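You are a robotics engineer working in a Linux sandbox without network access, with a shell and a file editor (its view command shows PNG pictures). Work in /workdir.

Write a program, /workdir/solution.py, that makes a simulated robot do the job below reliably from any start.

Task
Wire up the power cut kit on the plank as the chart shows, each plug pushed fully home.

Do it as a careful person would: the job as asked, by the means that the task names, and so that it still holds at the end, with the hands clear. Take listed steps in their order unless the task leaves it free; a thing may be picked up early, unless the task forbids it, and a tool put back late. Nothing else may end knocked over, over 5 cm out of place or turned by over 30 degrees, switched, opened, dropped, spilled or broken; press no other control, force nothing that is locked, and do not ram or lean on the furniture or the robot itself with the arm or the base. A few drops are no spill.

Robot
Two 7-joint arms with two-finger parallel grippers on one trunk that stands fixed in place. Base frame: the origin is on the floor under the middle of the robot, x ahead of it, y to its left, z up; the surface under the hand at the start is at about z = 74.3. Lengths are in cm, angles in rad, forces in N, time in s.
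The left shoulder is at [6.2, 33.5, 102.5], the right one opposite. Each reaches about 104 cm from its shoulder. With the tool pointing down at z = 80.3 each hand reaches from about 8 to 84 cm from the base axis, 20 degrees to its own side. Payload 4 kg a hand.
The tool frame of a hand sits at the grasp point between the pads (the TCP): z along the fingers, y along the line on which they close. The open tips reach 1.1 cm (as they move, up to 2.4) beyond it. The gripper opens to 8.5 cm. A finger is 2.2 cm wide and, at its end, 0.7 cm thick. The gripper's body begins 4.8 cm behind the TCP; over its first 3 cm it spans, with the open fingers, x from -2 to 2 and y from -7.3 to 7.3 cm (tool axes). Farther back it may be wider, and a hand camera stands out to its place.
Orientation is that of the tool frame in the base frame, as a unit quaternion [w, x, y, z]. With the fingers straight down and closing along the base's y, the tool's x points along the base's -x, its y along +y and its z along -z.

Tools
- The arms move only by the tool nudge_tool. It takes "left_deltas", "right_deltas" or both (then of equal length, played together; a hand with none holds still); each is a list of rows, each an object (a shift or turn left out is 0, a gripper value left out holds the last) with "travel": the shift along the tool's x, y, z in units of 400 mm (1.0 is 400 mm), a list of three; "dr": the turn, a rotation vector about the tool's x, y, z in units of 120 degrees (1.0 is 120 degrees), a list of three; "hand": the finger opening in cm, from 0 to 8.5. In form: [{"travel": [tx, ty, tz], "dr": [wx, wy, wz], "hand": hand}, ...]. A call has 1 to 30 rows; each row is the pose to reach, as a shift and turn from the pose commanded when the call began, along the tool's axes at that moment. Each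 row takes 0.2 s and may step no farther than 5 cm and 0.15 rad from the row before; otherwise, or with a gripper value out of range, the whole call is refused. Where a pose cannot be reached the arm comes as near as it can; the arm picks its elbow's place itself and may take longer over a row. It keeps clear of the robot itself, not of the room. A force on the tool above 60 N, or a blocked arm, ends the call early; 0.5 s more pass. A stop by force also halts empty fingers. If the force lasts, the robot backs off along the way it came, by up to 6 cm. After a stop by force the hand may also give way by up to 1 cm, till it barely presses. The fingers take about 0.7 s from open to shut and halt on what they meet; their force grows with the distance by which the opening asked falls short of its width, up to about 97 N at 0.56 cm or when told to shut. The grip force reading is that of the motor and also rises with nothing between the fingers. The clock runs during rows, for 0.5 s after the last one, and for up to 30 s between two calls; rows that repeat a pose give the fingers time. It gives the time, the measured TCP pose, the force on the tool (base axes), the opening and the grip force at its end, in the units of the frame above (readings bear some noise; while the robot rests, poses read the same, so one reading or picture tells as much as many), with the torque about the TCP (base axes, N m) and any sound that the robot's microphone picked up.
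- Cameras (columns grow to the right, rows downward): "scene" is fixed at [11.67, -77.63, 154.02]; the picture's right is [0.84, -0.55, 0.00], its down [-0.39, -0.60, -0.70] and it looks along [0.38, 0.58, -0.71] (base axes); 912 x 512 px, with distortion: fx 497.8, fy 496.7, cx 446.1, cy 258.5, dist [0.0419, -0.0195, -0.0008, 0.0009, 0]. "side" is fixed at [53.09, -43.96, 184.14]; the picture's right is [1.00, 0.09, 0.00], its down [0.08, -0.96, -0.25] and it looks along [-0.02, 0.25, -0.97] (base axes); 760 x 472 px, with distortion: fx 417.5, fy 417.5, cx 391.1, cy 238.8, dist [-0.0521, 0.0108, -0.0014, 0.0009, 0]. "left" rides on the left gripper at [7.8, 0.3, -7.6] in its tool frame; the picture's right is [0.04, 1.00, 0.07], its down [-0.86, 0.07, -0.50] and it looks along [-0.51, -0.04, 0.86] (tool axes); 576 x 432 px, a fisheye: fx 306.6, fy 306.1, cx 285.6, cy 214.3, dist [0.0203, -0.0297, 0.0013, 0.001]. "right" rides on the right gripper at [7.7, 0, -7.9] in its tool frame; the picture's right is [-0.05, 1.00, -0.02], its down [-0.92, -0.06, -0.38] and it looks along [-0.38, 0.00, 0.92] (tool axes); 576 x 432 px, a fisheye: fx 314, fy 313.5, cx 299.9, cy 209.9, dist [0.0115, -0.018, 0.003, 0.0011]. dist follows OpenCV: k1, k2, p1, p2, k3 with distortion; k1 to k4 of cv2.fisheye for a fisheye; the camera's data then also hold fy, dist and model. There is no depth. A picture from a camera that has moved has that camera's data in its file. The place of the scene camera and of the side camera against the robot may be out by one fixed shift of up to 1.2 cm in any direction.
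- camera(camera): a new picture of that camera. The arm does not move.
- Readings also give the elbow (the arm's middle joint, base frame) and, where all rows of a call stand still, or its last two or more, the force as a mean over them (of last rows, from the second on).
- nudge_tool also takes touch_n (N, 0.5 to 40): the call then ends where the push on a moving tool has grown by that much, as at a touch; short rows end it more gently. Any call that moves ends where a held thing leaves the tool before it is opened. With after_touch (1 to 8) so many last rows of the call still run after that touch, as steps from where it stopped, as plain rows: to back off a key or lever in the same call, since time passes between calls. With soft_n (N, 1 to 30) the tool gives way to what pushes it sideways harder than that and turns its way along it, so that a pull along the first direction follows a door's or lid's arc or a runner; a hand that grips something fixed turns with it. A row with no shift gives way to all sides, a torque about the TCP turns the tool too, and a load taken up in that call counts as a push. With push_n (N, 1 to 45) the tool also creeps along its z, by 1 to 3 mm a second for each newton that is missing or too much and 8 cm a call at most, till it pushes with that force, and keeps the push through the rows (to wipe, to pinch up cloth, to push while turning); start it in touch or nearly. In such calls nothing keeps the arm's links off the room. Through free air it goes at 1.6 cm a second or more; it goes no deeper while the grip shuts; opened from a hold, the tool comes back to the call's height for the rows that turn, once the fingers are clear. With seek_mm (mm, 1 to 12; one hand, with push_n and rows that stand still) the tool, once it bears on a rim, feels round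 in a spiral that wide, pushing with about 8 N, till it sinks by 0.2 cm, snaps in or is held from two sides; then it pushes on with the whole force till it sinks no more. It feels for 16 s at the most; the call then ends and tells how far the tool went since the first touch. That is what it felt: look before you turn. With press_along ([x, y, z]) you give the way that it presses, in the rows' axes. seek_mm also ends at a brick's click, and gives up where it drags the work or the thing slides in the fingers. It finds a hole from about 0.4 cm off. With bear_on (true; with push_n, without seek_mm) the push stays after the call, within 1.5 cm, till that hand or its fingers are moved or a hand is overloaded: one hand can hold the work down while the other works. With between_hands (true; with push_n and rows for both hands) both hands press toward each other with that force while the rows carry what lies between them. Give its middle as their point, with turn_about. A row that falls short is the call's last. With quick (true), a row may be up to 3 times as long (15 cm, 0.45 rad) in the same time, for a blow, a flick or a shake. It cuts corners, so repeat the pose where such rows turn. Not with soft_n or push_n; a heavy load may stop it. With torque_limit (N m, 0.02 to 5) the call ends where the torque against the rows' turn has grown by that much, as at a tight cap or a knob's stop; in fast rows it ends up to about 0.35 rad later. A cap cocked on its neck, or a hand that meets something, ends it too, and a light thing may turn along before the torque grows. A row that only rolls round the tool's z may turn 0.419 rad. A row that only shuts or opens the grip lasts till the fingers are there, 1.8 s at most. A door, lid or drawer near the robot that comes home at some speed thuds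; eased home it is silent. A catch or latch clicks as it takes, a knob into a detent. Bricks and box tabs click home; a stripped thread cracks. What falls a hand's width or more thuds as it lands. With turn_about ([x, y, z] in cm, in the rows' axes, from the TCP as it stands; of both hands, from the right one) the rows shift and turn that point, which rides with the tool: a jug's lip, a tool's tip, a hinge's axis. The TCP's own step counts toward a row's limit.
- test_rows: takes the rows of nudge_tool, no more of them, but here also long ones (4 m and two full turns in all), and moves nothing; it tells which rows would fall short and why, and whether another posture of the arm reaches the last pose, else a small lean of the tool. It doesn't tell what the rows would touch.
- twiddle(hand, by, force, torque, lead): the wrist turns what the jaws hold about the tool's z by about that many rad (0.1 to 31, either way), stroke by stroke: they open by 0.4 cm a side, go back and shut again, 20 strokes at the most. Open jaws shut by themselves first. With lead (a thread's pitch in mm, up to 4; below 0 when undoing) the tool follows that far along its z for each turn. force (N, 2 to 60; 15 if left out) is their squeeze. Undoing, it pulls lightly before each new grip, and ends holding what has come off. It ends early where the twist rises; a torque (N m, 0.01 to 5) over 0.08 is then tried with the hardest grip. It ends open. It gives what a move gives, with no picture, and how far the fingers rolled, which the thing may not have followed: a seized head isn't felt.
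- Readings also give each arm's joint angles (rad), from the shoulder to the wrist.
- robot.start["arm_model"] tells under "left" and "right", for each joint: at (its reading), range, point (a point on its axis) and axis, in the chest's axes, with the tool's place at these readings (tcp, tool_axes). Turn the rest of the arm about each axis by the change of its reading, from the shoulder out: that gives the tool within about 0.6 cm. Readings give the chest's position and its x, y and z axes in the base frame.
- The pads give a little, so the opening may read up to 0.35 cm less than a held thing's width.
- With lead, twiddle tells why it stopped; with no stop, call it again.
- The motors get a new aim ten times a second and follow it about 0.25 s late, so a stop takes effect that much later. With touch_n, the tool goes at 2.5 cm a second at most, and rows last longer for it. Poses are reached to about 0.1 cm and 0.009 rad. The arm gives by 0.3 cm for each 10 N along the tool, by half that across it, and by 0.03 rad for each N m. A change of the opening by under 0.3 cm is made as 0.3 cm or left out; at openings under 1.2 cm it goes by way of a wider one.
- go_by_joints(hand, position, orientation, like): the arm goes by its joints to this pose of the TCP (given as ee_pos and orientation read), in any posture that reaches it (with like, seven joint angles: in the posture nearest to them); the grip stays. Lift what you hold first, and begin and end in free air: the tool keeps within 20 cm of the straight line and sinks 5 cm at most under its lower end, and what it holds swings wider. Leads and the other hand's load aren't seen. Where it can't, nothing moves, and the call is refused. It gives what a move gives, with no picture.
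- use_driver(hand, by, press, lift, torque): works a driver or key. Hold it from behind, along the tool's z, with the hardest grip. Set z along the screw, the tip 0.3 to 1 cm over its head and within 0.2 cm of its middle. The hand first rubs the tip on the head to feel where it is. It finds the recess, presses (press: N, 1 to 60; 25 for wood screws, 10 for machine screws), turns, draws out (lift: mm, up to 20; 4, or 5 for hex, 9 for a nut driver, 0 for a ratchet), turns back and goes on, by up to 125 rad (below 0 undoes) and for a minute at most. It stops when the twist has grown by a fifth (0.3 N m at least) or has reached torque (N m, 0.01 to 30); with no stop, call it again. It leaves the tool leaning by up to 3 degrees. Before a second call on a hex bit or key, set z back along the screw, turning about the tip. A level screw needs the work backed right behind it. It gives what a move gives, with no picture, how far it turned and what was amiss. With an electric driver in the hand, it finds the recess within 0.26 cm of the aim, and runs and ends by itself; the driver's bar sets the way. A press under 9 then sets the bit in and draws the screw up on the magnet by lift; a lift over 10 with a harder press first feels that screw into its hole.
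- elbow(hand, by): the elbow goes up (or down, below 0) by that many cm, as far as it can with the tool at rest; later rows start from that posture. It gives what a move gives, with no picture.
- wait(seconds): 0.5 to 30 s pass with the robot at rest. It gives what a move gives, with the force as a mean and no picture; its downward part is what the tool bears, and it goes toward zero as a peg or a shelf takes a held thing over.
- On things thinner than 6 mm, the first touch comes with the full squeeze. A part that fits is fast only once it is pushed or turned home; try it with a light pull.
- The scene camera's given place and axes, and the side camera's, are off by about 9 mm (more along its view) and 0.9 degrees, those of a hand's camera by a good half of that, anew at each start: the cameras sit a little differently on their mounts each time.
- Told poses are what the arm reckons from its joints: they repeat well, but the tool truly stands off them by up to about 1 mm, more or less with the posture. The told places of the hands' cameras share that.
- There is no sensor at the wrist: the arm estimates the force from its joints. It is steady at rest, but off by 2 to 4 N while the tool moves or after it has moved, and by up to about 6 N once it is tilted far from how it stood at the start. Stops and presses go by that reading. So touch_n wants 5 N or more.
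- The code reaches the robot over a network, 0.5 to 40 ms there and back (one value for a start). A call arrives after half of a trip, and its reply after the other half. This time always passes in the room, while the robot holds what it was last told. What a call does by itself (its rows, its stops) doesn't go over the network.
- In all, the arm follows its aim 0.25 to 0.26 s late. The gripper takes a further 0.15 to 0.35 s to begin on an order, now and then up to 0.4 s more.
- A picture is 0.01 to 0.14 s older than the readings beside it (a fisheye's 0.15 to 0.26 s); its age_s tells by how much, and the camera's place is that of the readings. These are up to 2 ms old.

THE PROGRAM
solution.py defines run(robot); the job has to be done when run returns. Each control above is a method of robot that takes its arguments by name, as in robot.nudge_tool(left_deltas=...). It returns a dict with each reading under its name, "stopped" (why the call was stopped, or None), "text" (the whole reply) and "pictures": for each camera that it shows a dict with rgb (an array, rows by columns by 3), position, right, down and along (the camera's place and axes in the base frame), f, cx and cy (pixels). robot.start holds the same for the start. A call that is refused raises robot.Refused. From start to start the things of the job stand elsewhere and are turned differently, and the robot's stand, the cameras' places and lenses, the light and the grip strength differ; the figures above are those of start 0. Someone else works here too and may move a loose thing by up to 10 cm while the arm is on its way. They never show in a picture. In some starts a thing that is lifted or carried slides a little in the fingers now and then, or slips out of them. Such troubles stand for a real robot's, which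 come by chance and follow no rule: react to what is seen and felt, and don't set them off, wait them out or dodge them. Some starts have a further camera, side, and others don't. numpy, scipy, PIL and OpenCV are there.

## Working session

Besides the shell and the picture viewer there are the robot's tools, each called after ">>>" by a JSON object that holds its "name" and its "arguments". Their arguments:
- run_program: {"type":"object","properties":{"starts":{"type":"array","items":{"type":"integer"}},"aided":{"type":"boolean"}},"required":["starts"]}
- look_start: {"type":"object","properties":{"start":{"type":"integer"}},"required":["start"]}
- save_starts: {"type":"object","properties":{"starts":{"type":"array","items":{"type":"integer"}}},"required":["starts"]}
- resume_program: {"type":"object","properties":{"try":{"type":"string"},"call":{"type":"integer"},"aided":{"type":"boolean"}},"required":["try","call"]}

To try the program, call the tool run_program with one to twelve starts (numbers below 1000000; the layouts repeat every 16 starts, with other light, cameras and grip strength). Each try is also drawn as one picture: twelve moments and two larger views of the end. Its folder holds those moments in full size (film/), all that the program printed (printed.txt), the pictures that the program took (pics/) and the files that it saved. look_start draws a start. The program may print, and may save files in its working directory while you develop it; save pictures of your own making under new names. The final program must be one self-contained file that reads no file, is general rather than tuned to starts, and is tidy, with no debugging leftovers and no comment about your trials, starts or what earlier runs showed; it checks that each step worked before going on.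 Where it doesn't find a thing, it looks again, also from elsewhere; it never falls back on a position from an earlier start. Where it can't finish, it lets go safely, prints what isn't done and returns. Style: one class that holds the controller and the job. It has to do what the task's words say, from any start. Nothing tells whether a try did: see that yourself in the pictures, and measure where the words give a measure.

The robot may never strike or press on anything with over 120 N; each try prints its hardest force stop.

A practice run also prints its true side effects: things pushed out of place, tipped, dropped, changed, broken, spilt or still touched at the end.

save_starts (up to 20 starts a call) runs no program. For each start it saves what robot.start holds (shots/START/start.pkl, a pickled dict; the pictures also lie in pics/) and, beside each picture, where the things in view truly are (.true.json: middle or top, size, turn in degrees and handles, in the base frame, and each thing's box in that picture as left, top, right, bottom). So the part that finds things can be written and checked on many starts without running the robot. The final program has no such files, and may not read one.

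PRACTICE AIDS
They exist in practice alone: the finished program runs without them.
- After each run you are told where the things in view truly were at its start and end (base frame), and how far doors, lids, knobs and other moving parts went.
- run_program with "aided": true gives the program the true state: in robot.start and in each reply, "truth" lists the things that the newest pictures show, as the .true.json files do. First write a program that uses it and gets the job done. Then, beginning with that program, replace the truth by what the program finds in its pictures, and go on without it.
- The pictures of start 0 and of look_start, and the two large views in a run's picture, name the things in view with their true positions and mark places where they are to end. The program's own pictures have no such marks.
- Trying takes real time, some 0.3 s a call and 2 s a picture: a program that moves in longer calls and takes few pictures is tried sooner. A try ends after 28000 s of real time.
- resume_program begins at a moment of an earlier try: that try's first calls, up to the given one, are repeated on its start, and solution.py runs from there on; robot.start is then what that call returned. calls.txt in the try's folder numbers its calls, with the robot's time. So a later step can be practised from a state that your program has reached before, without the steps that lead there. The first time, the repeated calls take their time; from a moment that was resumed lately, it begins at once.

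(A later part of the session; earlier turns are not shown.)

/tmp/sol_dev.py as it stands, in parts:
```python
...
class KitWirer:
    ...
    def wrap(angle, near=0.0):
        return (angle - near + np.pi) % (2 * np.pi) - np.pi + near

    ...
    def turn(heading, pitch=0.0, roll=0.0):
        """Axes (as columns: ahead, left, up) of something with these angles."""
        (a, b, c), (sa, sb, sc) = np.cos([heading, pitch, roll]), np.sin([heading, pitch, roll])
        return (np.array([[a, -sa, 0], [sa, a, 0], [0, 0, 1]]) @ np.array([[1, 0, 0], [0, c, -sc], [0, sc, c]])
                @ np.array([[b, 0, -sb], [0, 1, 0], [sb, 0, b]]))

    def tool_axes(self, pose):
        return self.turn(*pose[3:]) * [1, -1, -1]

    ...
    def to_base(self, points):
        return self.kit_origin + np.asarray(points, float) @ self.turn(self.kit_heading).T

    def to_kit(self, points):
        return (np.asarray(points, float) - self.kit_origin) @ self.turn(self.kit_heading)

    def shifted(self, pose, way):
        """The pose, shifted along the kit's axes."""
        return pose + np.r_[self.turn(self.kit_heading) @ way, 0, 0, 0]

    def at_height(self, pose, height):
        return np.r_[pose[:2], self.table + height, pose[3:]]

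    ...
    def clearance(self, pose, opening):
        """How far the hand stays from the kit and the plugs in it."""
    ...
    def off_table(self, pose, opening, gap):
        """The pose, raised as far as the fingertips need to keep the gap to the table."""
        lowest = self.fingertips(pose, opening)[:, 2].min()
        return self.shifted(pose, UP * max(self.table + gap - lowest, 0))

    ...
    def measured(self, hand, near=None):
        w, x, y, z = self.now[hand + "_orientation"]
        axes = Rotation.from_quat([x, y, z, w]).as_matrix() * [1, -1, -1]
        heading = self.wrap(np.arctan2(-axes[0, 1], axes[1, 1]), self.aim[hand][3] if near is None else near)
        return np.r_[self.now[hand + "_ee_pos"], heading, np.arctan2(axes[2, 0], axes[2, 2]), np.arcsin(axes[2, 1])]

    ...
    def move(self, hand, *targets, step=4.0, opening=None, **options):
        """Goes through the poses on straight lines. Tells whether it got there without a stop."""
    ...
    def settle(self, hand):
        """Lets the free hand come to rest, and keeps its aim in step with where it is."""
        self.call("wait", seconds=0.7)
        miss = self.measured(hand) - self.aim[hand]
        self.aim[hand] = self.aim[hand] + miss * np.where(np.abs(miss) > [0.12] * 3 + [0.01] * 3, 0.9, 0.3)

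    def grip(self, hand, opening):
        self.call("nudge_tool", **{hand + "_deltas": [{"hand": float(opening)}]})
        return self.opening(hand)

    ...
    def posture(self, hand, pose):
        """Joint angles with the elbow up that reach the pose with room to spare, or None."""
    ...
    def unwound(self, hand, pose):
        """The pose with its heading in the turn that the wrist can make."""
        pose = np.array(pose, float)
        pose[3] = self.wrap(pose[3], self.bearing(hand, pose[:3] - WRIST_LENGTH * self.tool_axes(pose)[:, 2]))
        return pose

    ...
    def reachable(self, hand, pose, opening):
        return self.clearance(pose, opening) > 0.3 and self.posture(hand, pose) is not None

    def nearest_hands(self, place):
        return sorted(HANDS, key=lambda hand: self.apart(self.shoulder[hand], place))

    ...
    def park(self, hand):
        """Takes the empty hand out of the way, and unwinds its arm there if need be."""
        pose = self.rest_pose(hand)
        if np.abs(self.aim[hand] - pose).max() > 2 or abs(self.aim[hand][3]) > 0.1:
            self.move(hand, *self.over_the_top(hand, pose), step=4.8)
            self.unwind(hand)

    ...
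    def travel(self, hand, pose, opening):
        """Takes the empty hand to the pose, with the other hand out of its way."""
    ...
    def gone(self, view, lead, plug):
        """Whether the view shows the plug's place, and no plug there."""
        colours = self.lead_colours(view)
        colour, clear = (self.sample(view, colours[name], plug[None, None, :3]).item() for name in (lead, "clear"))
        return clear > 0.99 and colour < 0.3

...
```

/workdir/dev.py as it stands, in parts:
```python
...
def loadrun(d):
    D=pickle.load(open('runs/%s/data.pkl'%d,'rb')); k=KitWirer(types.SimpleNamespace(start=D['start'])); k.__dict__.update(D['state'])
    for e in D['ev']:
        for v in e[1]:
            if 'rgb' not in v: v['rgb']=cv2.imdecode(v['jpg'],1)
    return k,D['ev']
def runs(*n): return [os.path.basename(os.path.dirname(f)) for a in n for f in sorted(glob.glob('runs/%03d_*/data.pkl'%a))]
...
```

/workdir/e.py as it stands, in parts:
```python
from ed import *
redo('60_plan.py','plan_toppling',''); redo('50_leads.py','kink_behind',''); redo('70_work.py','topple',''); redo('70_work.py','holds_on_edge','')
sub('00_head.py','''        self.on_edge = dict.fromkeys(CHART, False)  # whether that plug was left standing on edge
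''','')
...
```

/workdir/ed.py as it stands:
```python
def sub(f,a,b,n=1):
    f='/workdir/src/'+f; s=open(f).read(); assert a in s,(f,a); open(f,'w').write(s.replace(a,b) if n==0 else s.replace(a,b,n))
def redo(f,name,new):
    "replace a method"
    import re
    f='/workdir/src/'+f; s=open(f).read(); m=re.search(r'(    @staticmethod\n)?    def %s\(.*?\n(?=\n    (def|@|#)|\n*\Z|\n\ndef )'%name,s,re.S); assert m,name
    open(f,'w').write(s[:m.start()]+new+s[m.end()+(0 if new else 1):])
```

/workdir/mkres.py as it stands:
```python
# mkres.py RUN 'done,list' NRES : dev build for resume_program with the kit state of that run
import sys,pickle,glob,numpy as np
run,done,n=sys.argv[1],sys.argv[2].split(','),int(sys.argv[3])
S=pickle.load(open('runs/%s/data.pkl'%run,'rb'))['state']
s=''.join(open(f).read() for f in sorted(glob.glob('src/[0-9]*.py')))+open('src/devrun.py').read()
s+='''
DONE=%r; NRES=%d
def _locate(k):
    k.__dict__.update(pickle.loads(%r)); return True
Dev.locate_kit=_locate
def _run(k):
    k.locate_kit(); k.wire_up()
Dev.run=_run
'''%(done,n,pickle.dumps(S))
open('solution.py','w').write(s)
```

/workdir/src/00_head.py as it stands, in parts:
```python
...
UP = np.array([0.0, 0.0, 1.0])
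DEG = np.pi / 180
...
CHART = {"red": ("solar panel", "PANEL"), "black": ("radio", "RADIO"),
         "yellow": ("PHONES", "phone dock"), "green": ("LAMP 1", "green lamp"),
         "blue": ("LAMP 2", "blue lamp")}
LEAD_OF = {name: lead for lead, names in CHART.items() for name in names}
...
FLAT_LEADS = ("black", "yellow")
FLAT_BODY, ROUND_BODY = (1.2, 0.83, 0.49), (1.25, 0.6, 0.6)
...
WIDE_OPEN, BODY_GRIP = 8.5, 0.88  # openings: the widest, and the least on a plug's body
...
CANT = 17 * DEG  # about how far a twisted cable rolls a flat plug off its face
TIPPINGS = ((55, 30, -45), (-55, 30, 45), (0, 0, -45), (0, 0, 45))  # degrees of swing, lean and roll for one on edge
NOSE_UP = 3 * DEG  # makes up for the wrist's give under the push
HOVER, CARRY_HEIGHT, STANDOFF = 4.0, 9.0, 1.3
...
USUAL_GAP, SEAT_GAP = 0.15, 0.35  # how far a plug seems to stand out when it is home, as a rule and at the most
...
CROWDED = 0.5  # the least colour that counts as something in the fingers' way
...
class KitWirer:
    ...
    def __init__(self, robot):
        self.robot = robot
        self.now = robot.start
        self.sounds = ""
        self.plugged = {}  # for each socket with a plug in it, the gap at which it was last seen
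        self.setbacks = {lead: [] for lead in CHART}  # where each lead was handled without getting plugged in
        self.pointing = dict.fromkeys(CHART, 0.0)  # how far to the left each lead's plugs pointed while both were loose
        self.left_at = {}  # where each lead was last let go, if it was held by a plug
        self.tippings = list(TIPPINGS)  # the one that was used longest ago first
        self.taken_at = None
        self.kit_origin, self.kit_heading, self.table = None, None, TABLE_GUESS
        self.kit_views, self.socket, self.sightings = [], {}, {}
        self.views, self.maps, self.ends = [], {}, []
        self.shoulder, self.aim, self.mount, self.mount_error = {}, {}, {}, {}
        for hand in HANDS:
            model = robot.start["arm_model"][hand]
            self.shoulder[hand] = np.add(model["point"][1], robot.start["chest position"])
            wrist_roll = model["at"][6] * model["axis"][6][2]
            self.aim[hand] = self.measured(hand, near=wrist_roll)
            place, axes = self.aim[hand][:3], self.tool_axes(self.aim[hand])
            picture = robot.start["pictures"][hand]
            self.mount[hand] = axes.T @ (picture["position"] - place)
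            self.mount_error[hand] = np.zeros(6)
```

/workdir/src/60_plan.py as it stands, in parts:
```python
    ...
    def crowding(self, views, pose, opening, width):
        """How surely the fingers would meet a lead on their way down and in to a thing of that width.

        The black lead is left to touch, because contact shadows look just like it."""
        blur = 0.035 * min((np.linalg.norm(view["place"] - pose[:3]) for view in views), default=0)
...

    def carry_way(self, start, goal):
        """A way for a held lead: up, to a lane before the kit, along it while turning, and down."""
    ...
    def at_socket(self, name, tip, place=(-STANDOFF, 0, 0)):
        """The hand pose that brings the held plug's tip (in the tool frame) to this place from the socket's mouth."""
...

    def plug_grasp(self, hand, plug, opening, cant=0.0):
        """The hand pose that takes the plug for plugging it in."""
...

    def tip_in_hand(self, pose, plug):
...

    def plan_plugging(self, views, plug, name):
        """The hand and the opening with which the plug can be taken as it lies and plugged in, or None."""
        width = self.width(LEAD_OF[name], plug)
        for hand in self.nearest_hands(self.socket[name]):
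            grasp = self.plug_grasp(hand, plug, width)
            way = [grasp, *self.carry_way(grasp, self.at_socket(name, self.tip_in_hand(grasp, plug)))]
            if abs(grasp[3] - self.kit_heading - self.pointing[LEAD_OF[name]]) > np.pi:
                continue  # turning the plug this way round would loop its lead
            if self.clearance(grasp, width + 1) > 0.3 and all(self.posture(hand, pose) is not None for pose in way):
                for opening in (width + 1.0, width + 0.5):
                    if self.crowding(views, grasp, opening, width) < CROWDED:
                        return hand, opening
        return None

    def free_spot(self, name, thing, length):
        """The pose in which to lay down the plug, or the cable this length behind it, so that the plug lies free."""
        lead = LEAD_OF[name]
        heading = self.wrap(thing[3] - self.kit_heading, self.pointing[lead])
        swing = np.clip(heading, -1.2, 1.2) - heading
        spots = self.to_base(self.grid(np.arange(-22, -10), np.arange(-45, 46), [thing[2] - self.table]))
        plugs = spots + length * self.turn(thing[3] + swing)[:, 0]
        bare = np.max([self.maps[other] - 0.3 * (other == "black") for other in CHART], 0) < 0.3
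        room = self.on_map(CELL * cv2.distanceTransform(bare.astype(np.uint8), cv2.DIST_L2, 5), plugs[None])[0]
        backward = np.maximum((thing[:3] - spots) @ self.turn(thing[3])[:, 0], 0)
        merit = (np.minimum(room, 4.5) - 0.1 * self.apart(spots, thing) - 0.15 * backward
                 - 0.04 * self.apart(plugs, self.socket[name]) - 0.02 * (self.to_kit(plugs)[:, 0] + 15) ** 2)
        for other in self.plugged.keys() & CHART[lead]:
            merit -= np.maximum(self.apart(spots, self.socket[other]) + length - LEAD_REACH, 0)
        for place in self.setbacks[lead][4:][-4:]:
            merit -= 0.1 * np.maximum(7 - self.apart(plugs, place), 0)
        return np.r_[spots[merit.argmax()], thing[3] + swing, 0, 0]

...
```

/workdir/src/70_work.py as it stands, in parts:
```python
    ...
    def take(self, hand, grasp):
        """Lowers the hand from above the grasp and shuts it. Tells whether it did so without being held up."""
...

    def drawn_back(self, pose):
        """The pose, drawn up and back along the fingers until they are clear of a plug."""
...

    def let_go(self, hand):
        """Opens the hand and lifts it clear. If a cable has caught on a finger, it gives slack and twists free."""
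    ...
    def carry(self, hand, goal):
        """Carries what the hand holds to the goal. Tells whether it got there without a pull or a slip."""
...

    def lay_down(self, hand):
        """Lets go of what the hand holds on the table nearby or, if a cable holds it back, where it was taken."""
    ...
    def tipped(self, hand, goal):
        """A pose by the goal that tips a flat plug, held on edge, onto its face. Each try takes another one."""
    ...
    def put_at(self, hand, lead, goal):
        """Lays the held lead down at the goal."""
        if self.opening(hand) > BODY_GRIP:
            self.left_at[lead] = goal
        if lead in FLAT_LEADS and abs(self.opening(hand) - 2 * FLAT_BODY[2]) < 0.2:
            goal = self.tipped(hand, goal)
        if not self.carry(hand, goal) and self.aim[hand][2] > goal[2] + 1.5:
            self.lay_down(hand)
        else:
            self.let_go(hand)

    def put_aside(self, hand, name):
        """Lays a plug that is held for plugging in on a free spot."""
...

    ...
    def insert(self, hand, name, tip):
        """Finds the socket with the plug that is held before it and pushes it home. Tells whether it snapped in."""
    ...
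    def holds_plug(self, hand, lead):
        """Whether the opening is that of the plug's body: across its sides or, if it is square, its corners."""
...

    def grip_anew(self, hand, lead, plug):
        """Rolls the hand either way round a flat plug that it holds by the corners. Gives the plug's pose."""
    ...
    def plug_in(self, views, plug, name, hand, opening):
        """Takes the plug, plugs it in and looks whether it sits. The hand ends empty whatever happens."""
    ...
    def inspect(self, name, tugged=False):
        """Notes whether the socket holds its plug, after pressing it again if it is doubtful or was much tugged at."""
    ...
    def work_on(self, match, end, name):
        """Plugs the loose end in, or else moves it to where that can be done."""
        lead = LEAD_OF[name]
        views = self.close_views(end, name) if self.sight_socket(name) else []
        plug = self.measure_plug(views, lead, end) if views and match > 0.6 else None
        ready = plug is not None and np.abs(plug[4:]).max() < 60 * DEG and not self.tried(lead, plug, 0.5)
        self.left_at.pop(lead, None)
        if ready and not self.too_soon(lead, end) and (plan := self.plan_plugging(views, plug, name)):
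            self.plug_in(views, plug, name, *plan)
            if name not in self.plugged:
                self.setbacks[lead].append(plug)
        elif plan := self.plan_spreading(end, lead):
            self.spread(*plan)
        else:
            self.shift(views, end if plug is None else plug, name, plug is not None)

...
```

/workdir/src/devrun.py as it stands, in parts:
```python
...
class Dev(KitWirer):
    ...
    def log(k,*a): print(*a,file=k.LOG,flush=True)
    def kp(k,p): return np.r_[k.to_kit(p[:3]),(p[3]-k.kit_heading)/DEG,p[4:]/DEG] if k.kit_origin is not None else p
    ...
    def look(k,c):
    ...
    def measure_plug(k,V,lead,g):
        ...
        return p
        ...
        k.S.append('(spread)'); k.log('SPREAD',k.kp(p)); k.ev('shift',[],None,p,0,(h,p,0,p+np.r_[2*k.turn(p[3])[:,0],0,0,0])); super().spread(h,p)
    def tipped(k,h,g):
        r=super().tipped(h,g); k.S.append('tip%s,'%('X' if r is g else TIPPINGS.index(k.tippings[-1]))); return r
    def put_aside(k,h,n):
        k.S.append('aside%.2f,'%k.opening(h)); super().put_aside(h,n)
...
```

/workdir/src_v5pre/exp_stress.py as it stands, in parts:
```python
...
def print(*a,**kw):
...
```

>>> {"name": "run_program", "arguments": {"starts": [126,127,128,129,130,133,134,148]}}

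```text
start 126: the program ran to its end; ended at 2311 s after 1297 calls; force stops 0; side effects: none; picture: runs/053_start126/film.png
truly, at the start (base frame, cm): red lead middle [55.9, 35.4, 75.0]; red plug middle [54.5, 22.5, 75.3], turned -168.0 degrees; red plug middle [64.3, 25.2, 75.3], turned -162.0 degrees; black lead middle [59.7, 21.7, 75.0]; black plug middle [57.3, 11.7, 75.2], turned 179.0 degrees; black plug middle [61.7, 11.7, 75.2], turned 179.0 degrees; yellow lead middle [40.5, -2.6, 75.1]; yellow plug middle [45.0, 2.6, 75.2], turned 2.0 degrees; yellow plug middle [43.2, 7.6, 75.2], turned -6.0 degrees; green lead middle [55.6, -19.5, 75.1]; green plug middle [47.0, -27.6, 75.3], turned 127.0 degrees; green plug middle [47.1, -25.4, 75.3], turned 148.0 degrees; blue lead middle [63.8, -18.9, 75.0]; blue plug middle [62.3, -7.9, 75.3], turned 20.0 degrees; blue plug middle [64.6, -5.1, 75.3], turned 11.0 degrees
truly, at the end (base frame, cm): red lead middle [57.0, 30.4, 76.9]; red plug middle [66.5, 16.6, 79.5], turned -89.0 degrees; red plug middle [65.6, 44.9, 79.5], turned -88.0 degrees; black lead middle [57.9, 21.5, 77.4]; black plug middle [66.6, 12.0, 79.5], turned -88.0 degrees; black plug middle [66.0, 31.5, 79.4], turned -88.0 degrees; yellow lead middle [61.4, -3.1, 78.5]; yellow plug middle [67.4, -12.0, 79.5], turned -89.0 degrees; yellow plug middle [66.8, 7.5, 79.4], turned -88.0 degrees; green lead middle [58.8, -9.9, 77.1]; green plug middle [67.7, -22.5, 79.5], turned -88.0 degrees; green plug middle [66.9, 2.9, 79.6], turned -168.0 degrees; blue lead middle [62.1, -18.7, 77.0]; blue plug middle [67.1, -1.6, 79.5], turned -87.0 degrees; blue plug middle [68.0, -32.5, 79.5], turned -88.0 degrees
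 solar:(kit) bluel:(kit) bluel:0. LAMP2:(kit) LAMP2:0. phone:0. PHONE:0[blk]1[blk]2[blk]3FAIL,aside1.68, PHONE:0. solar:0. PANEL:0. radio:(kit) radio:0. RADIO:0. LAMP1:(spread) LAMP1:(reach) LAMP1:(crowd) LAMP1:01[blk]2[blk]3FAIL,aside1.21,carryX( the force on ), green:(spread) LAMP1:take0.3/1.2,0. again green:(-)take-0.0/0.1,carryX(the force on t), again green:noplan, again green:(-) green:(kit)take0.3/0.0, green:0.AGAIN0.12,01[blk]2AGAIN0.00,012 2720

start 127: the program ran to its end; ended at 1400 s after 758 calls; force stops 0; side effects: none; picture: runs/053_start127/film.png
truly, at the start (base frame, cm): red lead middle [54.9, 33.0, 74.0]; red plug middle [50.9, 19.7, 74.3], turned 162.0 degrees; red plug middle [58.6, 22.5, 74.3], turned 164.0 degrees; black lead middle [58.6, 24.2, 73.9]; black plug middle [58.5, 14.0, 74.1], turned -168.0 degrees; black plug middle [62.8, 15.0, 74.1], turned -168.0 degrees; yellow lead middle [53.5, 1.3, 73.9]; yellow plug middle [45.1, 4.1, 74.1], turned 55.0 degrees; yellow plug middle [44.3, 7.1, 74.1], turned 67.0 degrees; green lead middle [41.9, -23.9, 73.9]; green plug middle [45.1, -36.5, 74.3], turned -158.0 degrees; green plug middle [50.8, -29.8, 74.3], turned -164.0 degrees; blue lead middle [59.3, -13.2, 74.2]; blue plug middle [63.2, 1.0, 74.3], turned 18.0 degrees; blue plug middle [62.5, -7.3, 74.3], turned 29.0 degrees
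truly, at the end (base frame, cm): red lead middle [59.3, 33.0, 76.0]; red plug middle [67.8, 18.3, 78.4], turned -94.0 degrees; red plug middle [69.3, 46.7, 78.3], turned -92.0 degrees; black lead middle [59.7, 24.0, 76.4]; black plug middle [67.5, 13.8, 78.3], turned -94.0 degrees; black plug middle [68.6, 33.3, 78.4], turned -93.0 degrees; yellow lead middle [58.5, 0.0, 76.1]; yellow plug middle [67.3, 9.3, 78.3], turned -93.0 degrees; yellow plug middle [66.3, -10.1, 78.3], turned -94.0 degrees; green lead middle [57.4, -7.6, 76.0]; green plug middle [65.7, -20.6, 78.3], turned -93.0 degrees; green plug middle [67.1, 4.8, 78.3], turned -93.0 degrees; blue lead middle [56.7, -14.5, 75.8]; blue plug middle [66.8, 0.3, 78.3], turned -92.0 degrees; blue plug middle [65.2, -30.6, 78.3], turned -94.0 degrees
 solar:0. PANEL:0. radio:(kit) radio:0. RADIO:0. bluel:(kit)take0.0/0.1, bluel:0. LAMP2:0. phone:(crowd) phone:0. PHONE:0. LAMP1:0. green:0. 1636

start 128: the program ran to its end; ended at 1526 s after 804 calls; force stops 0; side effects: none; picture: runs/053_start128/film.png
truly, at the start (base frame, cm): red lead middle [59.0, 4.6, 74.5]; red plug middle [58.2, -6.4, 74.9], turned -160.0 degrees; red plug middle [60.3, -8.2, 74.9], turned -177.0 degrees; black lead middle [53.3, 20.4, 74.6]; black plug middle [43.1, 13.0, 74.8], turned 119.0 degrees; black plug middle [54.4, 12.5, 74.8], turned 161.0 degrees; yellow lead middle [44.0, -7.4, 74.6]; yellow plug middle [47.7, 3.4, 74.8], turned -27.0 degrees; yellow plug middle [47.5, -0.3, 74.8], turned -13.0 degrees; green lead middle [52.9, -50.4, 74.6]; green plug middle [42.1, -54.4, 74.9], turned 126.0 degrees; green plug middle [46.1, -60.6, 74.9], turned 122.0 degrees; blue lead middle [43.9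, -18.2, 74.6]; blue plug middle [48.3, -6.3, 74.9], turned -31.0 degrees; blue plug middle [53.8, -10.2, 74.9], turned -74.0 degrees
truly, at the end (base frame, cm): red lead middle [61.2, 12.4, 76.6]; red plug middle [65.3, -3.6, 78.9], turned 161.0 degrees; red plug middle [69.6, 24.5, 79.0], turned -99.0 degrees; black lead middle [58.1, 3.7, 77.3]; black plug middle [64.6, -8.1, 78.9], turned -99.0 degrees; black plug middle [67.5, 11.2, 79.0], turned -98.0 degrees; yellow lead middle [54.7, -22.9, 77.2]; yellow plug middle [64.0, -12.5, 79.0], turned -98.0 degrees; yellow plug middle [61.0, -31.8, 79.0], turned -99.0 degrees; green lead middle [56.4, -29.0, 76.8]; green plug middle [59.4, -42.2, 78.9], turned 81.0 degrees; green plug middle [63.3, -17.0, 79.0], turned -99.0 degrees; blue lead middle [53.3, -35.0, 76.8]; blue plug middle [62.6, -21.4, 79.0], turned -98.0 degrees; blue plug middle [57.9, -52.0, 79.0], turned -101.0 degrees
 bluel:01. LAMP2:(crowd)take0.3/0.6, LAMP2:0. phone:0. PHONE:00. LAMP1:01. green:01. solar:(spread) solar:(kit) solar:0. PANEL:0. radio:0. RADIO:0. 1883

start 129: the program ran to its end; ended at 1375 s after 748 calls; force stops 0; side effects: none; picture: runs/053_start129/film.png
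truly, at the start (base frame, cm): red lead middle [51.1, 53.5, 73.8]; red plug middle [54.4, 44.6, 73.7], turned -137.0 degrees; red plug middle [54.7, 40.4, 73.8], turned -159.0 degrees; black lead middle [42.8, 42.4, 73.3]; black plug middle [41.3, 30.4, 73.6], turned -173.0 degrees; black plug middle [51.8, 36.6, 73.6], turned -144.0 degrees; yellow lead middle [42.6, 9.7, 73.3]; yellow plug middle [43.4, 19.3, 73.6], turned -24.0 degrees; yellow plug middle [49.0, 18.4, 73.6], turned -32.0 degrees; green lead middle [67.8, -14.6, 73.3]; green plug middle [65.5, -21.3, 73.7], turned -145.0 degrees; green plug middle [72.1, -28.8, 73.7], turned -173.0 degrees; blue lead middle [68.6, -3.8, 73.4]; blue plug middle [57.7, -0.5, 73.7], turned 100.0 degrees; blue plug middle [64.9, 8.8, 73.7], turned 39.0 degrees
truly, at the end (base frame, cm): red lead middle [53.5, 46.7, 76.1]; red plug middle [64.4, 32.2, 77.8], turned -83.0 degrees; red plug middle [59.3, 60.2, 77.8], turned -79.0 degrees; black lead middle [55.2, 35.9, 75.6]; black plug middle [65.2, 27.7, 77.7], turned -81.0 degrees; black plug middle [61.7, 46.9, 77.8], turned -79.0 degrees; yellow lead middle [59.7, 12.2, 75.6]; yellow plug middle [66.0, 23.3, 77.8], turned -79.0 degrees; yellow plug middle [69.5, 4.1, 77.8], turned -81.0 degrees; green lead middle [60.3, 4.5, 75.4]; green plug middle [71.4, -6.2, 77.7], turned -80.0 degrees; green plug middle [66.8, 18.8, 77.8], turned -79.0 degrees; blue lead middle [64.5, -3.0, 75.7]; blue plug middle [67.6, 14.4, 77.8], turned 101.0 degrees; blue plug middle [73.2, -16.0, 77.8], turned -80.0 degrees
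 bluel:(kit) bluel:01. LAMP2:01[blk]. phone:01[blk]2[blk]. PHONE:01. LAMP1:(kit) LAMP1:01. green:01. solar:01. PANEL:01. RADIO:0101. radio:01. 1800

start 130: the program ran to its end; ended at 1733 s after 911 calls; force stops 0; side effects: none; picture: runs/053_start130/film.png
truly, at the start (base frame, cm): red lead middle [59.2, 5.3, 73.6]; red plug middle [52.9, -5.7, 73.9], turned 151.0 degrees; red plug middle [60.8, -6.9, 73.9], turned -168.0 degrees; black lead middle [54.9, 13.5, 73.5]; black plug middle [47.7, 6.8, 73.8], turned 145.0 degrees; black plug middle [50.3, 4.3, 73.8], turned 147.0 degrees; yellow lead middle [58.5, -27.0, 73.5]; yellow plug middle [54.3, -17.8, 73.8], turned 12.0 degrees; yellow plug middle [58.6, -16.9, 73.8], turned 12.0 degrees; green lead middle [40.5, -28.8, 73.6]; green plug middle [35.0, -42.3, 73.9], turned 157.0 degrees; green plug middle [47.4, -36.7, 73.9], turned 170.0 degrees; blue lead middle [53.4, -40.8, 73.5]; blue plug middle [50.7, -29.0, 73.9], turned 5.0 degrees; blue plug middle [53.5, -27.4, 73.9], turned 1.0 degrees
truly, at the end (base frame, cm): red lead middle [64.8, 6.0, 75.8]; red plug middle [70.6, -8.9, 78.0], turned -105.0 degrees; red plug middle [77.5, 18.6, 78.0], turned -103.0 degrees; black lead middle [66.8, -2.2, 77.1]; black plug middle [69.5, -13.3, 78.0], turned -104.0 degrees; black plug middle [74.2, 5.6, 78.0], turned -102.0 degrees; yellow lead middle [58.2, -25.5, 75.8]; yellow plug middle [68.4, -17.7, 78.0], turned -104.0 degrees; yellow plug middle [63.7, -36.6, 78.0], turned -105.0 degrees; green lead middle [55.8, -34.3, 75.8]; green plug middle [61.1, -46.8, 78.0], turned -104.0 degrees; green plug middle [67.3, -22.2, 78.0], turned -102.0 degrees; blue lead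 middle [53.1, -39.2, 75.5]; blue plug middle [66.2, -26.5, 78.0], turned -104.0 degrees; blue plug middle [58.7, -56.5, 78.0], turned -105.0 degrees
 RADIO:(brink) green:(brink) solar:0. PANEL:0. radio:(reach) radio:0. RADIO:(crowd)take0.3/0.6, RADIO:0[blk]1[blk]2[blk]3FAIL,aside1.68, RADIO:0. bluel:take0.4/1.2,aside1.20, phone:0. PHONE:0. LAMP1:(crowd) LAMP1:0. green:0. bluel:0. LAMP2:0. 2155

start 133: the program ran to its end; ended at 1255 s after 671 calls; force stops 0; side effects: none; picture: runs/053_start133/film.png
truly, at the start (base frame, cm): red lead middle [57.5, 29.2, 74.7]; red plug middle [65.0, 17.4, 74.8], turned -161.0 degrees; red plug middle [65.9, 24.5, 74.8], turned -155.0 degrees; black lead middle [51.9, 33.5, 74.5]; black plug middle [45.7, 27.7, 74.7], turned 132.0 degrees; black plug middle [47.2, 23.5, 74.7], turned 144.0 degrees; yellow lead middle [53.7, 4.2, 74.5]; yellow plug middle [46.7, 11.1, 74.7], turned 17.0 degrees; yellow plug middle [56.1, 16.0, 74.7], turned -4.0 degrees; green lead middle [53.0, -33.5, 74.6]; green plug middle [48.5, -45.9, 74.8], turned 178.0 degrees; green plug middle [61.7, -42.9, 74.8], turned -158.0 degrees; blue lead middle [54.9, -26.0, 74.5]; blue plug middle [51.5, -13.8, 74.8], turned 1.0 degrees; blue plug middle [58.9, -12.8, 74.8], turned -16.0 degrees
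truly, at the end (base frame, cm): red lead middle [58.8, 26.0, 76.2]; red plug middle [68.3, 11.9, 78.9], turned -88.0 degrees; red plug middle [67.2, 40.5, 78.9], turned -87.0 degrees; black lead middle [59.9, 16.5, 76.5]; black plug middle [68.5, 7.4, 78.9], turned -88.0 degrees; black plug middle [67.7, 27.0, 78.9], turned -87.0 degrees; yellow lead middle [60.7, -7.0, 76.8]; yellow plug middle [68.6, 3.1, 78.9], turned -88.0 degrees; yellow plug middle [69.4, -16.4, 78.9], turned -88.0 degrees; green lead middle [63.7, -16.3, 77.5]; green plug middle [69.7, -26.9, 78.9], turned -88.0 degrees; green plug middle [68.8, -1.4, 78.9], turned -86.0 degrees; blue lead middle [63.5, -19.8, 76.7]; blue plug middle [69.0, -5.8, 78.9], turned 2.0 degrees; blue plug middle [70.1, -36.8, 78.9], turned -90.0 degrees
 bluel:0. LAMP1:0. green:0. LAMP2:0. phone:0. PHONE:0. solar:(kit) solar:0. PANEL:0. radio:0. RADIO:0. 1566

start 134: the program ran to its end; ended at 3389 s after 1843 calls; force stops 1, the hardest at 60 N; side effects: none; picture: runs/053_start134/film.png
truly, at the start (base frame, cm): red lead middle [53.2, 37.1, 75.1]; red plug middle [56.1, 26.4, 75.4], turned -137.0 degrees; red plug middle [65.8, 30.5, 75.4], turned -117.0 degrees; black lead middle [48.3, 37.9, 75.1]; black plug middle [44.5, 29.0, 75.2], turned 175.0 degrees; black plug middle [46.1, 28.0, 75.6], turned 151.0 degrees; yellow lead middle [48.1, 12.2, 75.0]; yellow plug middle [53.8, 19.9, 75.2], turned -10.0 degrees; yellow plug middle [58.1, 14.6, 75.2], turned -70.0 degrees; green lead middle [54.7, -21.1, 75.1]; green plug middle [57.7, -32.6, 75.4], turned -169.0 degrees; green plug middle [56.0, -31.9, 75.4], turned -176.0 degrees; blue lead middle [63.8, -15.0, 75.0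]; blue plug middle [53.9, -5.6, 75.4], turned 31.0 degrees; blue plug middle [64.8, -2.0, 75.4], turned 60.0 degrees
truly, at the end (base frame, cm): red lead middle [59.5, 29.5, 76.9]; red plug middle [68.1, 17.7, 79.5], turned -90.0 degrees; red plug middle [67.6, 46.0, 79.5], turned -86.0 degrees; black lead middle [57.2, 22.7, 77.2]; black plug middle [68.1, 13.2, 79.5], turned -93.0 degrees; black plug middle [52.6, 30.5, 75.2], turned -140.0 degrees; yellow lead middle [60.6, -0.9, 77.0]; yellow plug middle [68.2, 8.6, 79.4], turned -90.0 degrees; yellow plug middle [68.6, -10.9, 79.5], turned -89.0 degrees; green lead middle [63.1, -8.2, 78.8]; green plug middle [68.8, -21.4, 79.5], turned -90.0 degrees; green plug middle [68.3, 4.0, 79.5], turned -89.0 degrees; blue lead middle [65.2, -15.2, 78.2]; blue plug middle [68.4, -0.6, 79.5], turned 91.0 degrees; blue plug middle [68.9, -31.4, 79.5], turned -89.0 degrees
Not done: the black lead is not home in the socket radio.
 solar:(kit)carryX( the force on ), bluel:(kit)take0.3/1.2, phone:0. PHONE:0. solar:(spread) solar:01. PANEL:01. radio:(edge)tip0, radio:(spread) radio:(spread) radio:(spread) RADIO:(spread)take0.3/0.0, radio:(spread) radio:(spread) radio:(edge)tip3, radio:(edge)tip1, LAMP1:(spread) LAMP1:(crowd) bluel:01. LAMP2:01. LAMP1:(crowd)take0.5/0.3, LAMP1:(spread) green:01. LAMP1:01. radio:(edge)tip0, RADIO:(edge)tip2,[thud] RADIO:aside1.01,tip3, RADIO:0. radio:nofit,(-)take1.2/0.0, radio:nofit,(-)take0.3/0.2,carryX(the force on t), radio:nofit,(-)take1.7/0.2,carryX(the force on t), radio:nofit,(-) radio:(edge)tip1, radio:(edge)tip0, radio:nofit,(-) radio:(edge)tip3, radio:aside0.24, radio:nofit,(-)take0.4/0.0, radio:nofit,(-)take0.4/0.3,carryX( the force on ), radio:nofit,(-)take1.1/0.0, radio:nofit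,(-)carryX( the force on ), radio:nofit,(-)take1.1/0.0, radio:take0.9/0.2,aside0.24, radio:nofit,(-)[STOP in row 1 (left hand): the force on the tool passed its limit at 60 N (th]take1.6/0.0, radio:nofit,(-)carryX(the force on t), 3924

start 148: the program ran to its end; ended at 1356 s after 719 calls; force stops 0; side effects: none; picture: runs/053_start148/film.png
truly, at the start (base frame, cm): red lead middle [55.7, 25.4, 73.7]; red plug middle [54.9, 13.0, 74.0], turned -173.0 degrees; red plug middle [59.3, 13.5, 74.0], turned -173.0 degrees; black lead middle [50.0, 25.1, 73.7]; black plug middle [44.3, 16.6, 73.8], turned 153.0 degrees; black plug middle [48.1, 15.3, 73.8], turned 161.0 degrees; yellow lead middle [58.3, -14.4, 73.7]; yellow plug middle [60.8, -6.4, 73.8], turned 13.0 degrees; yellow plug middle [57.6, -4.1, 73.8], turned -9.0 degrees; green lead middle [56.8, -38.5, 74.1]; green plug middle [48.4, -42.9, 74.2], turned 128.0 degrees; green plug middle [52.4, -50.5, 74.0], turned 169.0 degrees; blue lead middle [59.5, -31.5, 73.7]; blue plug middle [51.4, -21.8, 74.0], turned 60.0 degrees; blue plug middle [64.1, -17.8, 74.0], turned -16.0 degrees
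truly, at the end (base frame, cm): red lead middle [60.0, 21.0, 75.4]; red plug middle [69.1, 6.7, 78.0], turned -89.0 degrees; red plug middle [68.4, 35.2, 78.0], turned -88.0 degrees; black lead middle [63.2, 12.3, 76.1]; black plug middle [69.3, 2.2, 78.1], turned 91.0 degrees; black plug middle [68.7, 21.7, 78.0], turned -88.0 degrees; yellow lead middle [64.4, -12.3, 76.6]; yellow plug middle [69.4, -2.3, 78.0], turned -87.0 degrees; yellow plug middle [69.9, -21.8, 78.1], turned -89.0 degrees; green lead middle [62.1, -21.1, 75.7]; green plug middle [70.2, -32.3, 78.0], turned -89.0 degrees; green plug middle [69.5, -6.8, 78.0], turned -88.0 degrees; blue lead middle [61.6, -26.3, 75.4]; blue plug middle [69.7, -11.3, 78.0], turned -88.0 degrees; blue plug middle [70.5, -42.3, 78.1], turned -89.0 degrees
 RADIO:(brink) bluel:01. LAMP2:0. phone:0. PHONE:0. LAMP1:01. green:0. solar:0. PANEL:0. radio:0. RADIO:take0.3/1.7,aside1.67, RADIO:0[blk]. 1726
```

```bash
cd /workdir && grep -n "=====" runs/053_start134/log.txt | sed -E 's/ +/ /g' | grep -iE "radio" | cut -d' ' -f2-9 | tr '\n' ';'; python3 sv.py 053_start134:0,7,8,10,13,15,24,25,26,27,28,29,31,32,33,34,35,37,40,44:18
```

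```text
7 radio 1.17 [ -22.5 16.55 0.49 -135.;8 radio 1.16 [-18. 6.8 0.49 -52.5 0.;9 radio 1.18 [-18. 6.8 0.49 -52.5 0.;10 radio 1.15 [-17.4 6.5 0.49 -52.5 0.;11 RADIO 1.18 [-16.95 6.95 0.49 -60. 0.;12 radio 1.21 [-20.25 10.25 0.49 -45. 0.;13 radio 1.16 [-20.1 9.5 0.49 -52.5 0.;14 radio 1.18 [-19.8 8.6 0.49 -60. 0.;15 radio 1.18 [-14.25 10.85 0.49 -37.5 0.;24 radio 1.19 [-12.3 5.15 0.49 -52.5 0.;25 RADIO 1.14 [-17.7 2.3 0.49 -22.5 0.;26 RADIO 1.15 [-14.25 0.2 0.49 -15. 0.;27 RADIO 1.15 [ -27.3 12.2 0.49 -172.5;28 radio 1.0 [ -9.9 -1.3 0.49 -150.;29 radio 1.03 [ -9.9 -1.15 0.49 -180.;30 radio 0.94 [ -10.05 -1.75 0.49 -150.;31 radio 0.91 [-10.5 -1.3 0.49 -67.5 0.;32 radio 1.12 [-15.15 -1. 0.49 -7.5 0.;33 radio 1.12 [-15. -3.25 0.49 -37.5 0.;34 radio 1.09 [-18.9 -5.05 0.49 -90. 0.;35 radio 1.07 [ -15.75 -8.95 0.49 -135.;36 radio 1.11 [ -25.8 5.45 0.49 -135.;37 radio 1.02 [-18.9 14.15 0.49 157.5 0.;38 radio 1.05 [ -21. 12.65 0.49 -112.5;39 radio 1.06 [ -19.2 5.3 0.49 -127.5;40 radio 1.09 [-19.05 7.85 0.49 157.5 0.;41 radio 1.02 [-18.15 20.15 0.49 135. 0.;42 radio 1.05 [-18. 18.8 0.49 157.5 0.;43 radio 1.03 [-17.25 22.1 0.49 127.5 0.;44 radio 1.01 [-17.55 21.95 0.49 127.5 0.;
```

View /workdir/v/a.png

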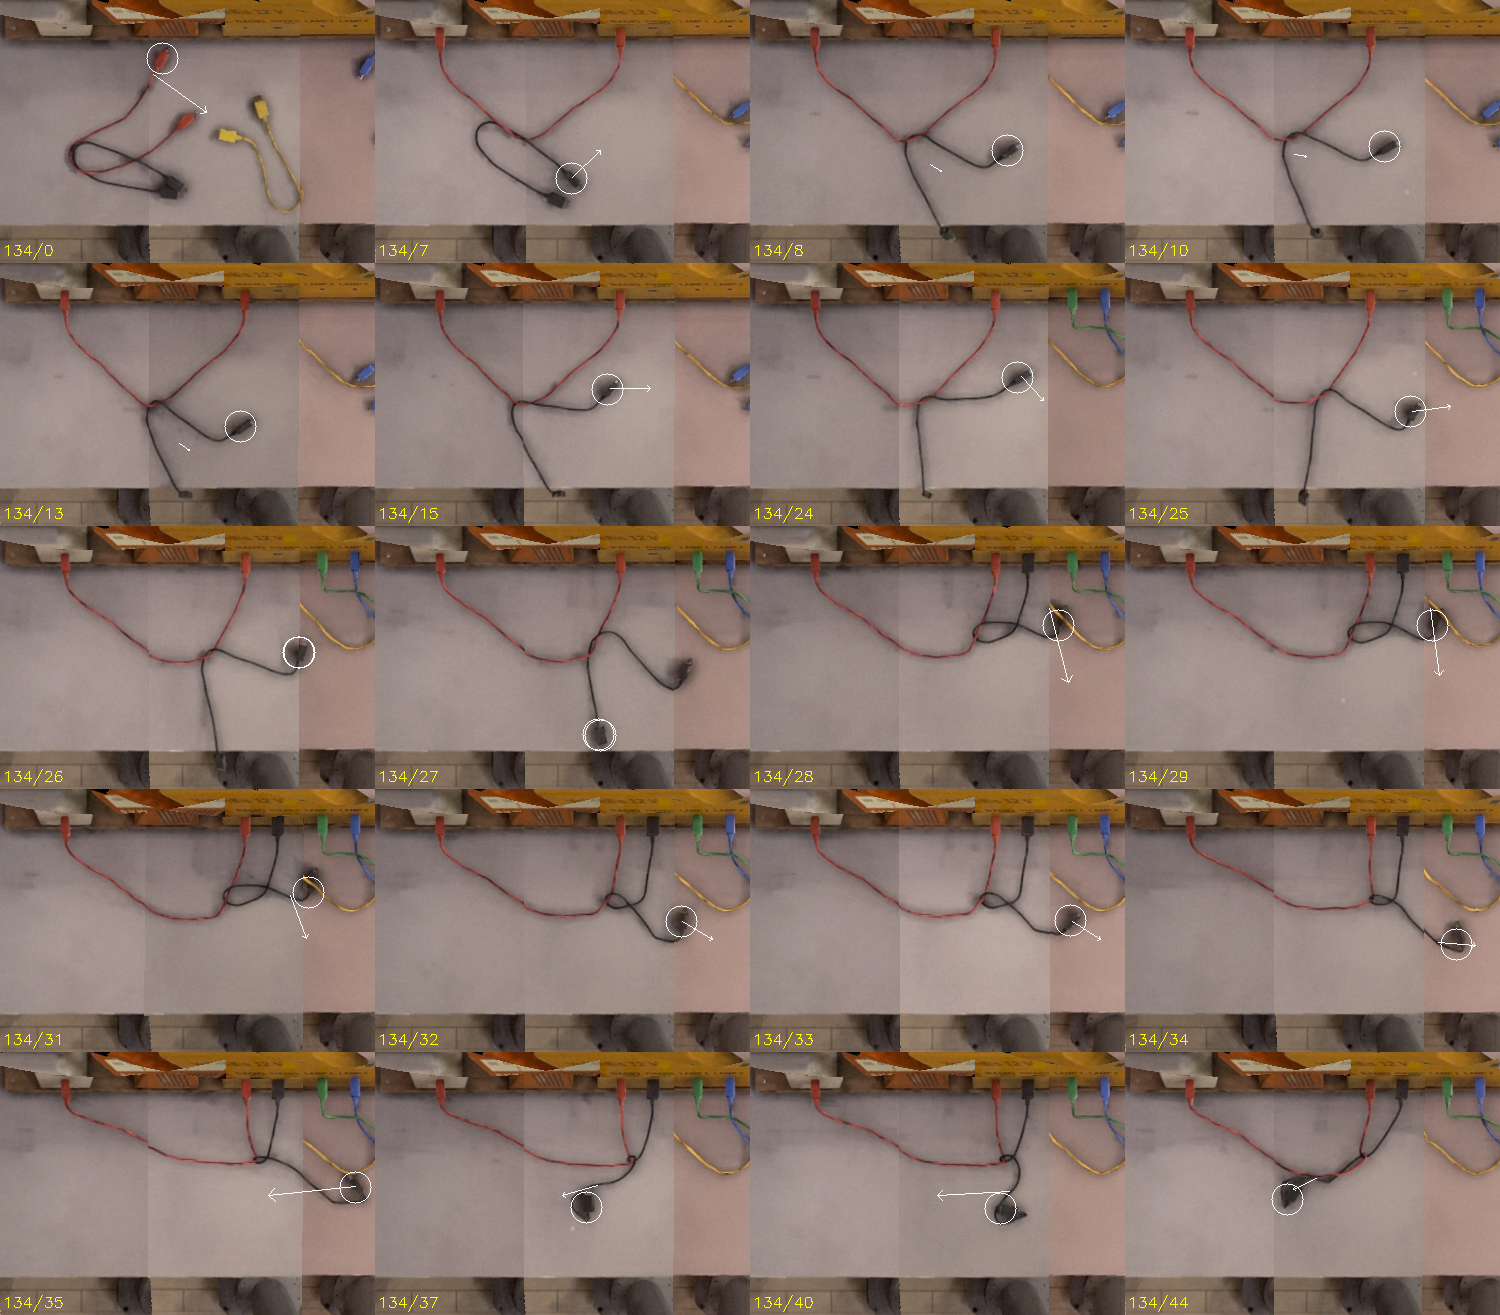

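```bash
cd /workdir && cp -r src src_v5 && cat src/[0-9]*.py src/final.py > final_v5.py && cat > e5.py <<'EOF'
from ed import *
sub('00_head.py','''TIPPINGS = ((55, 30, -45), (-55, 30, 45), (0, 0, -45), (0, 0, 45))  # degrees of swing, lean and roll for one on edge
''','''TIP_OFFSET = np.array([2.55, 0, 1.8])  # the TCP's place when it takes a flat plug that lies on edge by its tip
''')
sub('00_head.py','''        self.tippings = list(TIPPINGS)  # the one that was used longest ago first
''','')
redo('70_work.py','tipped','')
sub('70_work.py','''        if lead in FLAT_LEADS and abs(self.opening(hand) - 2 * FLAT_BODY[2]) < 0.2:
            goal = self.tipped(hand, goal)
''','')
sub('devrun.py','''    def tipped(k,h,g):
        r=super().tipped(h,g); k.S.append('tip%s,'%('X' if r is g else TIPPINGS.index(k.tippings[-1]))); return r
''','''    def hand_over(k,n,*a):
        k.S.append('<over>'); k.log('OVER',*[x if isinstance(x,str) else k.kp(x) for x in a]); super().hand_over(n,*a)
''')
sub('60_plan.py','''    def free_spot(self''','''    def plan_handover(self, views, plug, name):
        """How one hand can take a flat plug that lies on edge by its tip and hold it out to the other one, or None.

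        That is the giver, its grasp and its pose at the meeting, then the taker and the plug's pose at the meeting."""
        hands = self.nearest_hands(self.socket[name])
        for (taker, giver), way in product((hands, hands[::-1]), (1, -1)):
            grasp = np.r_[plug[:3] + self.turn(*plug[3:5]) @ TIP_OFFSET, plug[3] + np.arccos(way), way * plug[4], 0]
            grasp = self.unwound(giver, self.off_table(grasp, 2, 0.15))
            if not self.reachable(giver, grasp, 2) or self.crowding(views, grasp, 2, 1.2) > CROWDED:
                continue
            swing = -self.wrap(plug[3] - self.kit_heading, self.pointing[LEAD_OF[name]])
            roll = (45 if taker == "right" else -45) * DEG
            for aside, out in product((0, -7, 7), (15, 11, 19)):
                place = self.to_base([-out, self.to_kit(plug[:3])[1] + aside, CARRY_HEIGHT - 1])
                met = np.r_[place, self.kit_heading, 0, roll]
                offer = np.r_[place + self.turn(met[3], 0, -roll) @ TIP_OFFSET, grasp[3] + swing, 0, -way * roll]
                if self.reachable(giver, offer, 2) and self.can_plug(taker, met, name, roll):
                    return giver, grasp, offer, taker, met
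        return None

    def free_spot(self''')
redo('60_plan.py','plan_plugging','''    def can_plug(self, hand, plug, name, cant=0.0):
        """Whether the hand can take the plug and bring it to the socket, turning it the way that makes no loop."""
        width = self.width(LEAD_OF[name], plug)
        grasp = self.plug_grasp(hand, plug, width, cant)
        way = [grasp, *self.carry_way(grasp, self.at_socket(name, self.tip_in_hand(grasp, plug)))]
        return (abs(grasp[3] - self.kit_heading - self.pointing[LEAD_OF[name]]) < np.pi
                and self.clearance(grasp, width + 1) > 0.3 and all(self.posture(hand, at) is not None for at in way))

    def plan_plugging(self, views, plug, name):
        """The hand and the opening with which the plug can be taken as it lies and plugged in, or None."""
        width = self.width(LEAD_OF[name], plug)
        for hand in self.nearest_hands(self.socket[name]):
            for opening in (width + 1.0, width + 0.5) if self.can_plug(hand, plug, name) else ():
                if self.crowding(views, self.plug_grasp(hand, plug, width), opening, width) < CROWDED:
                    return hand, opening
        return None
''')
redo('70_work.py','plug_in','''    def plug_in(self, hand, name, plug):
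        """Plugs in the plug that the hand has just taken in this pose, lets go and looks whether it sits."""
        tip = self.tip_in_hand(self.measured(hand), plug)
        if not self.carry(hand, self.at_socket(name, tip)) or self.opening(hand) < BODY_GRIP:
            self.lay_down(hand)
            return
        if self.insert(hand, name, tip):
            self.let_go(hand)
            self.plugged[name] = USUAL_GAP
        else:
            self.put_aside(hand, name)
        self.inspect(name)

    def pick_up(self, views, plug, name, hand, opening):
        """Takes the plug as it lies and plugs it in. The hand ends empty whatever happens."""
        lead = LEAD_OF[name]
        if not self.travel(hand, self.shifted(self.plug_grasp(hand, plug, opening), HOVER * UP), opening):
            return
        above = self.look(hand)
        plug = None if self.gone(above, lead, plug) else self.measure_plug(views + [above], lead, plug)
        if plug is None or abs(self.wrap(plug[3] - self.aim[hand][3])) > 30 * DEG:
            return
        taken = self.take(hand, self.plug_grasp(hand, plug, opening))
        if taken and lead in FLAT_LEADS and 0.16 <= self.opening(hand) - 2 * FLAT_BODY[1] < 0.35:
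            plug = self.grip_anew(hand, lead, plug)
        if taken and self.holds_plug(hand, lead):
            self.plug_in(hand, name, plug)
        else:
            self.put_aside(hand, name)

    def hand_over(self, name, giver, grasp, offer, taker, plug):
        """Passes a flat plug from hand to hand, which turns it off its edge, and plugs it in. Both hands end empty."""
        if not self.travel(giver, self.shifted(grasp, HOVER * UP), 2):
            return
        self.settle(giver)
        if self.take(giver, grasp) and 0.2 < self.opening(giver) < 1.08 and self.carry(giver, offer):
            self.settle(giver)
            hold = self.plug_grasp(taker, plug, 3, plug[5])
            if self.move(taker, self.drawn_back(self.drawn_back(hold)), opening=3):
                self.settle(taker)
                if self.move(taker, hold - np.r_[2 * self.tool_axes(hold)[:, 2], 0, 0, 0], hold, step=0.8, touch_n=8):
                    self.grip(taker, 0)
            if 1.4 < self.opening(taker) < 2.2:
                self.taken_at = self.at_height(hold, 0)
                self.let_go(giver)
                self.park(giver)
                self.plug_in(taker, name, plug)
                return
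            self.let_go(taker)
            self.park(taker)
        self.lay_down(giver)
''')
sub('70_work.py','''            self.plug_in(views, plug, name, *plan)
            if name not in self.plugged:
                self.setbacks[lead].append(plug)
''','''            self.pick_up(views, plug, name, *plan)
            if name not in self.plugged:
                self.setbacks[lead].append(plug)
        elif plug is not None and plug[5] > 60 * DEG and (plan := self.plan_handover(views, plug, name)):
            self.hand_over(name, *plan)
            if name not in self.plugged:
                self.setbacks[lead].append(plug)
''')
EOF
python3 e5.py; python3 mkres.py 049_start0 'PHONES,blue lamp,solar panel,PANEL,RADIO,radio,LAMP 1,LAMP 2,green lamp' 3 && python3 -c "import solution" && awk 'length>120 {print FILENAME": "FNR}' src/[0-9]*.py
cat > t38.py <<'EOF'
from dev import *
for run in runs(46,49,51,52,53):
    k,ev=loadrun(run); n=-1; out=[]
    for e in ev:
        if e[0]=='survey': n+=1; k.plugged=e[2]
        if e[0]=='close' and len(e[1])==3 and e[4] is not None and e[4][5]>1.1:
            V,lead,g,p=e[1:]; name=[a for a in CHART[lead] if a not in k.plugged][0]
            r=k.plan_handover(V,p,name); out.append('%d:%s'%(n,r[0][0] if r else 'X%s'%np.r_[p[:2],kp(k,p)[3]].round()))
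    if out: print(run,*out)
EOF
python3 t38.py
```

```text
046_start116 14:r
046_start135 13:X[ 59.  -4. -10.] 16:l 42:l 48:X[ 57.  48. 126.] 54:l 57:X[  50.   17. -181.]
046_start54 6:r 7:X[50. 25. 87.] 8:r 9:r 11:X[51. 24. 73.] 12:X[50. 22. 86.] 13:r 14:r 15:r 16:r 17:r 18:r 29:r 30:r 31:r 32:r 33:X[52. 22. 54.] 35:X[58. 28. 42.] 38:X[58. 28. 34.] 39:X[56. 28. 29.] 40:r 41:X[58. 28. 29.]
049_start0 0:l 1:X[55.  3. 81.] 2:l 3:l
051_start54 0:r
052_start125 10:r 11:r
053_start134 7:r 8:r 9:r 10:r 11:r 12:r 13:r 14:r 15:r 24:r 25:r 32:r 33:X[ 54.   5. -41.] 35:X[54. -1. 36.]
```

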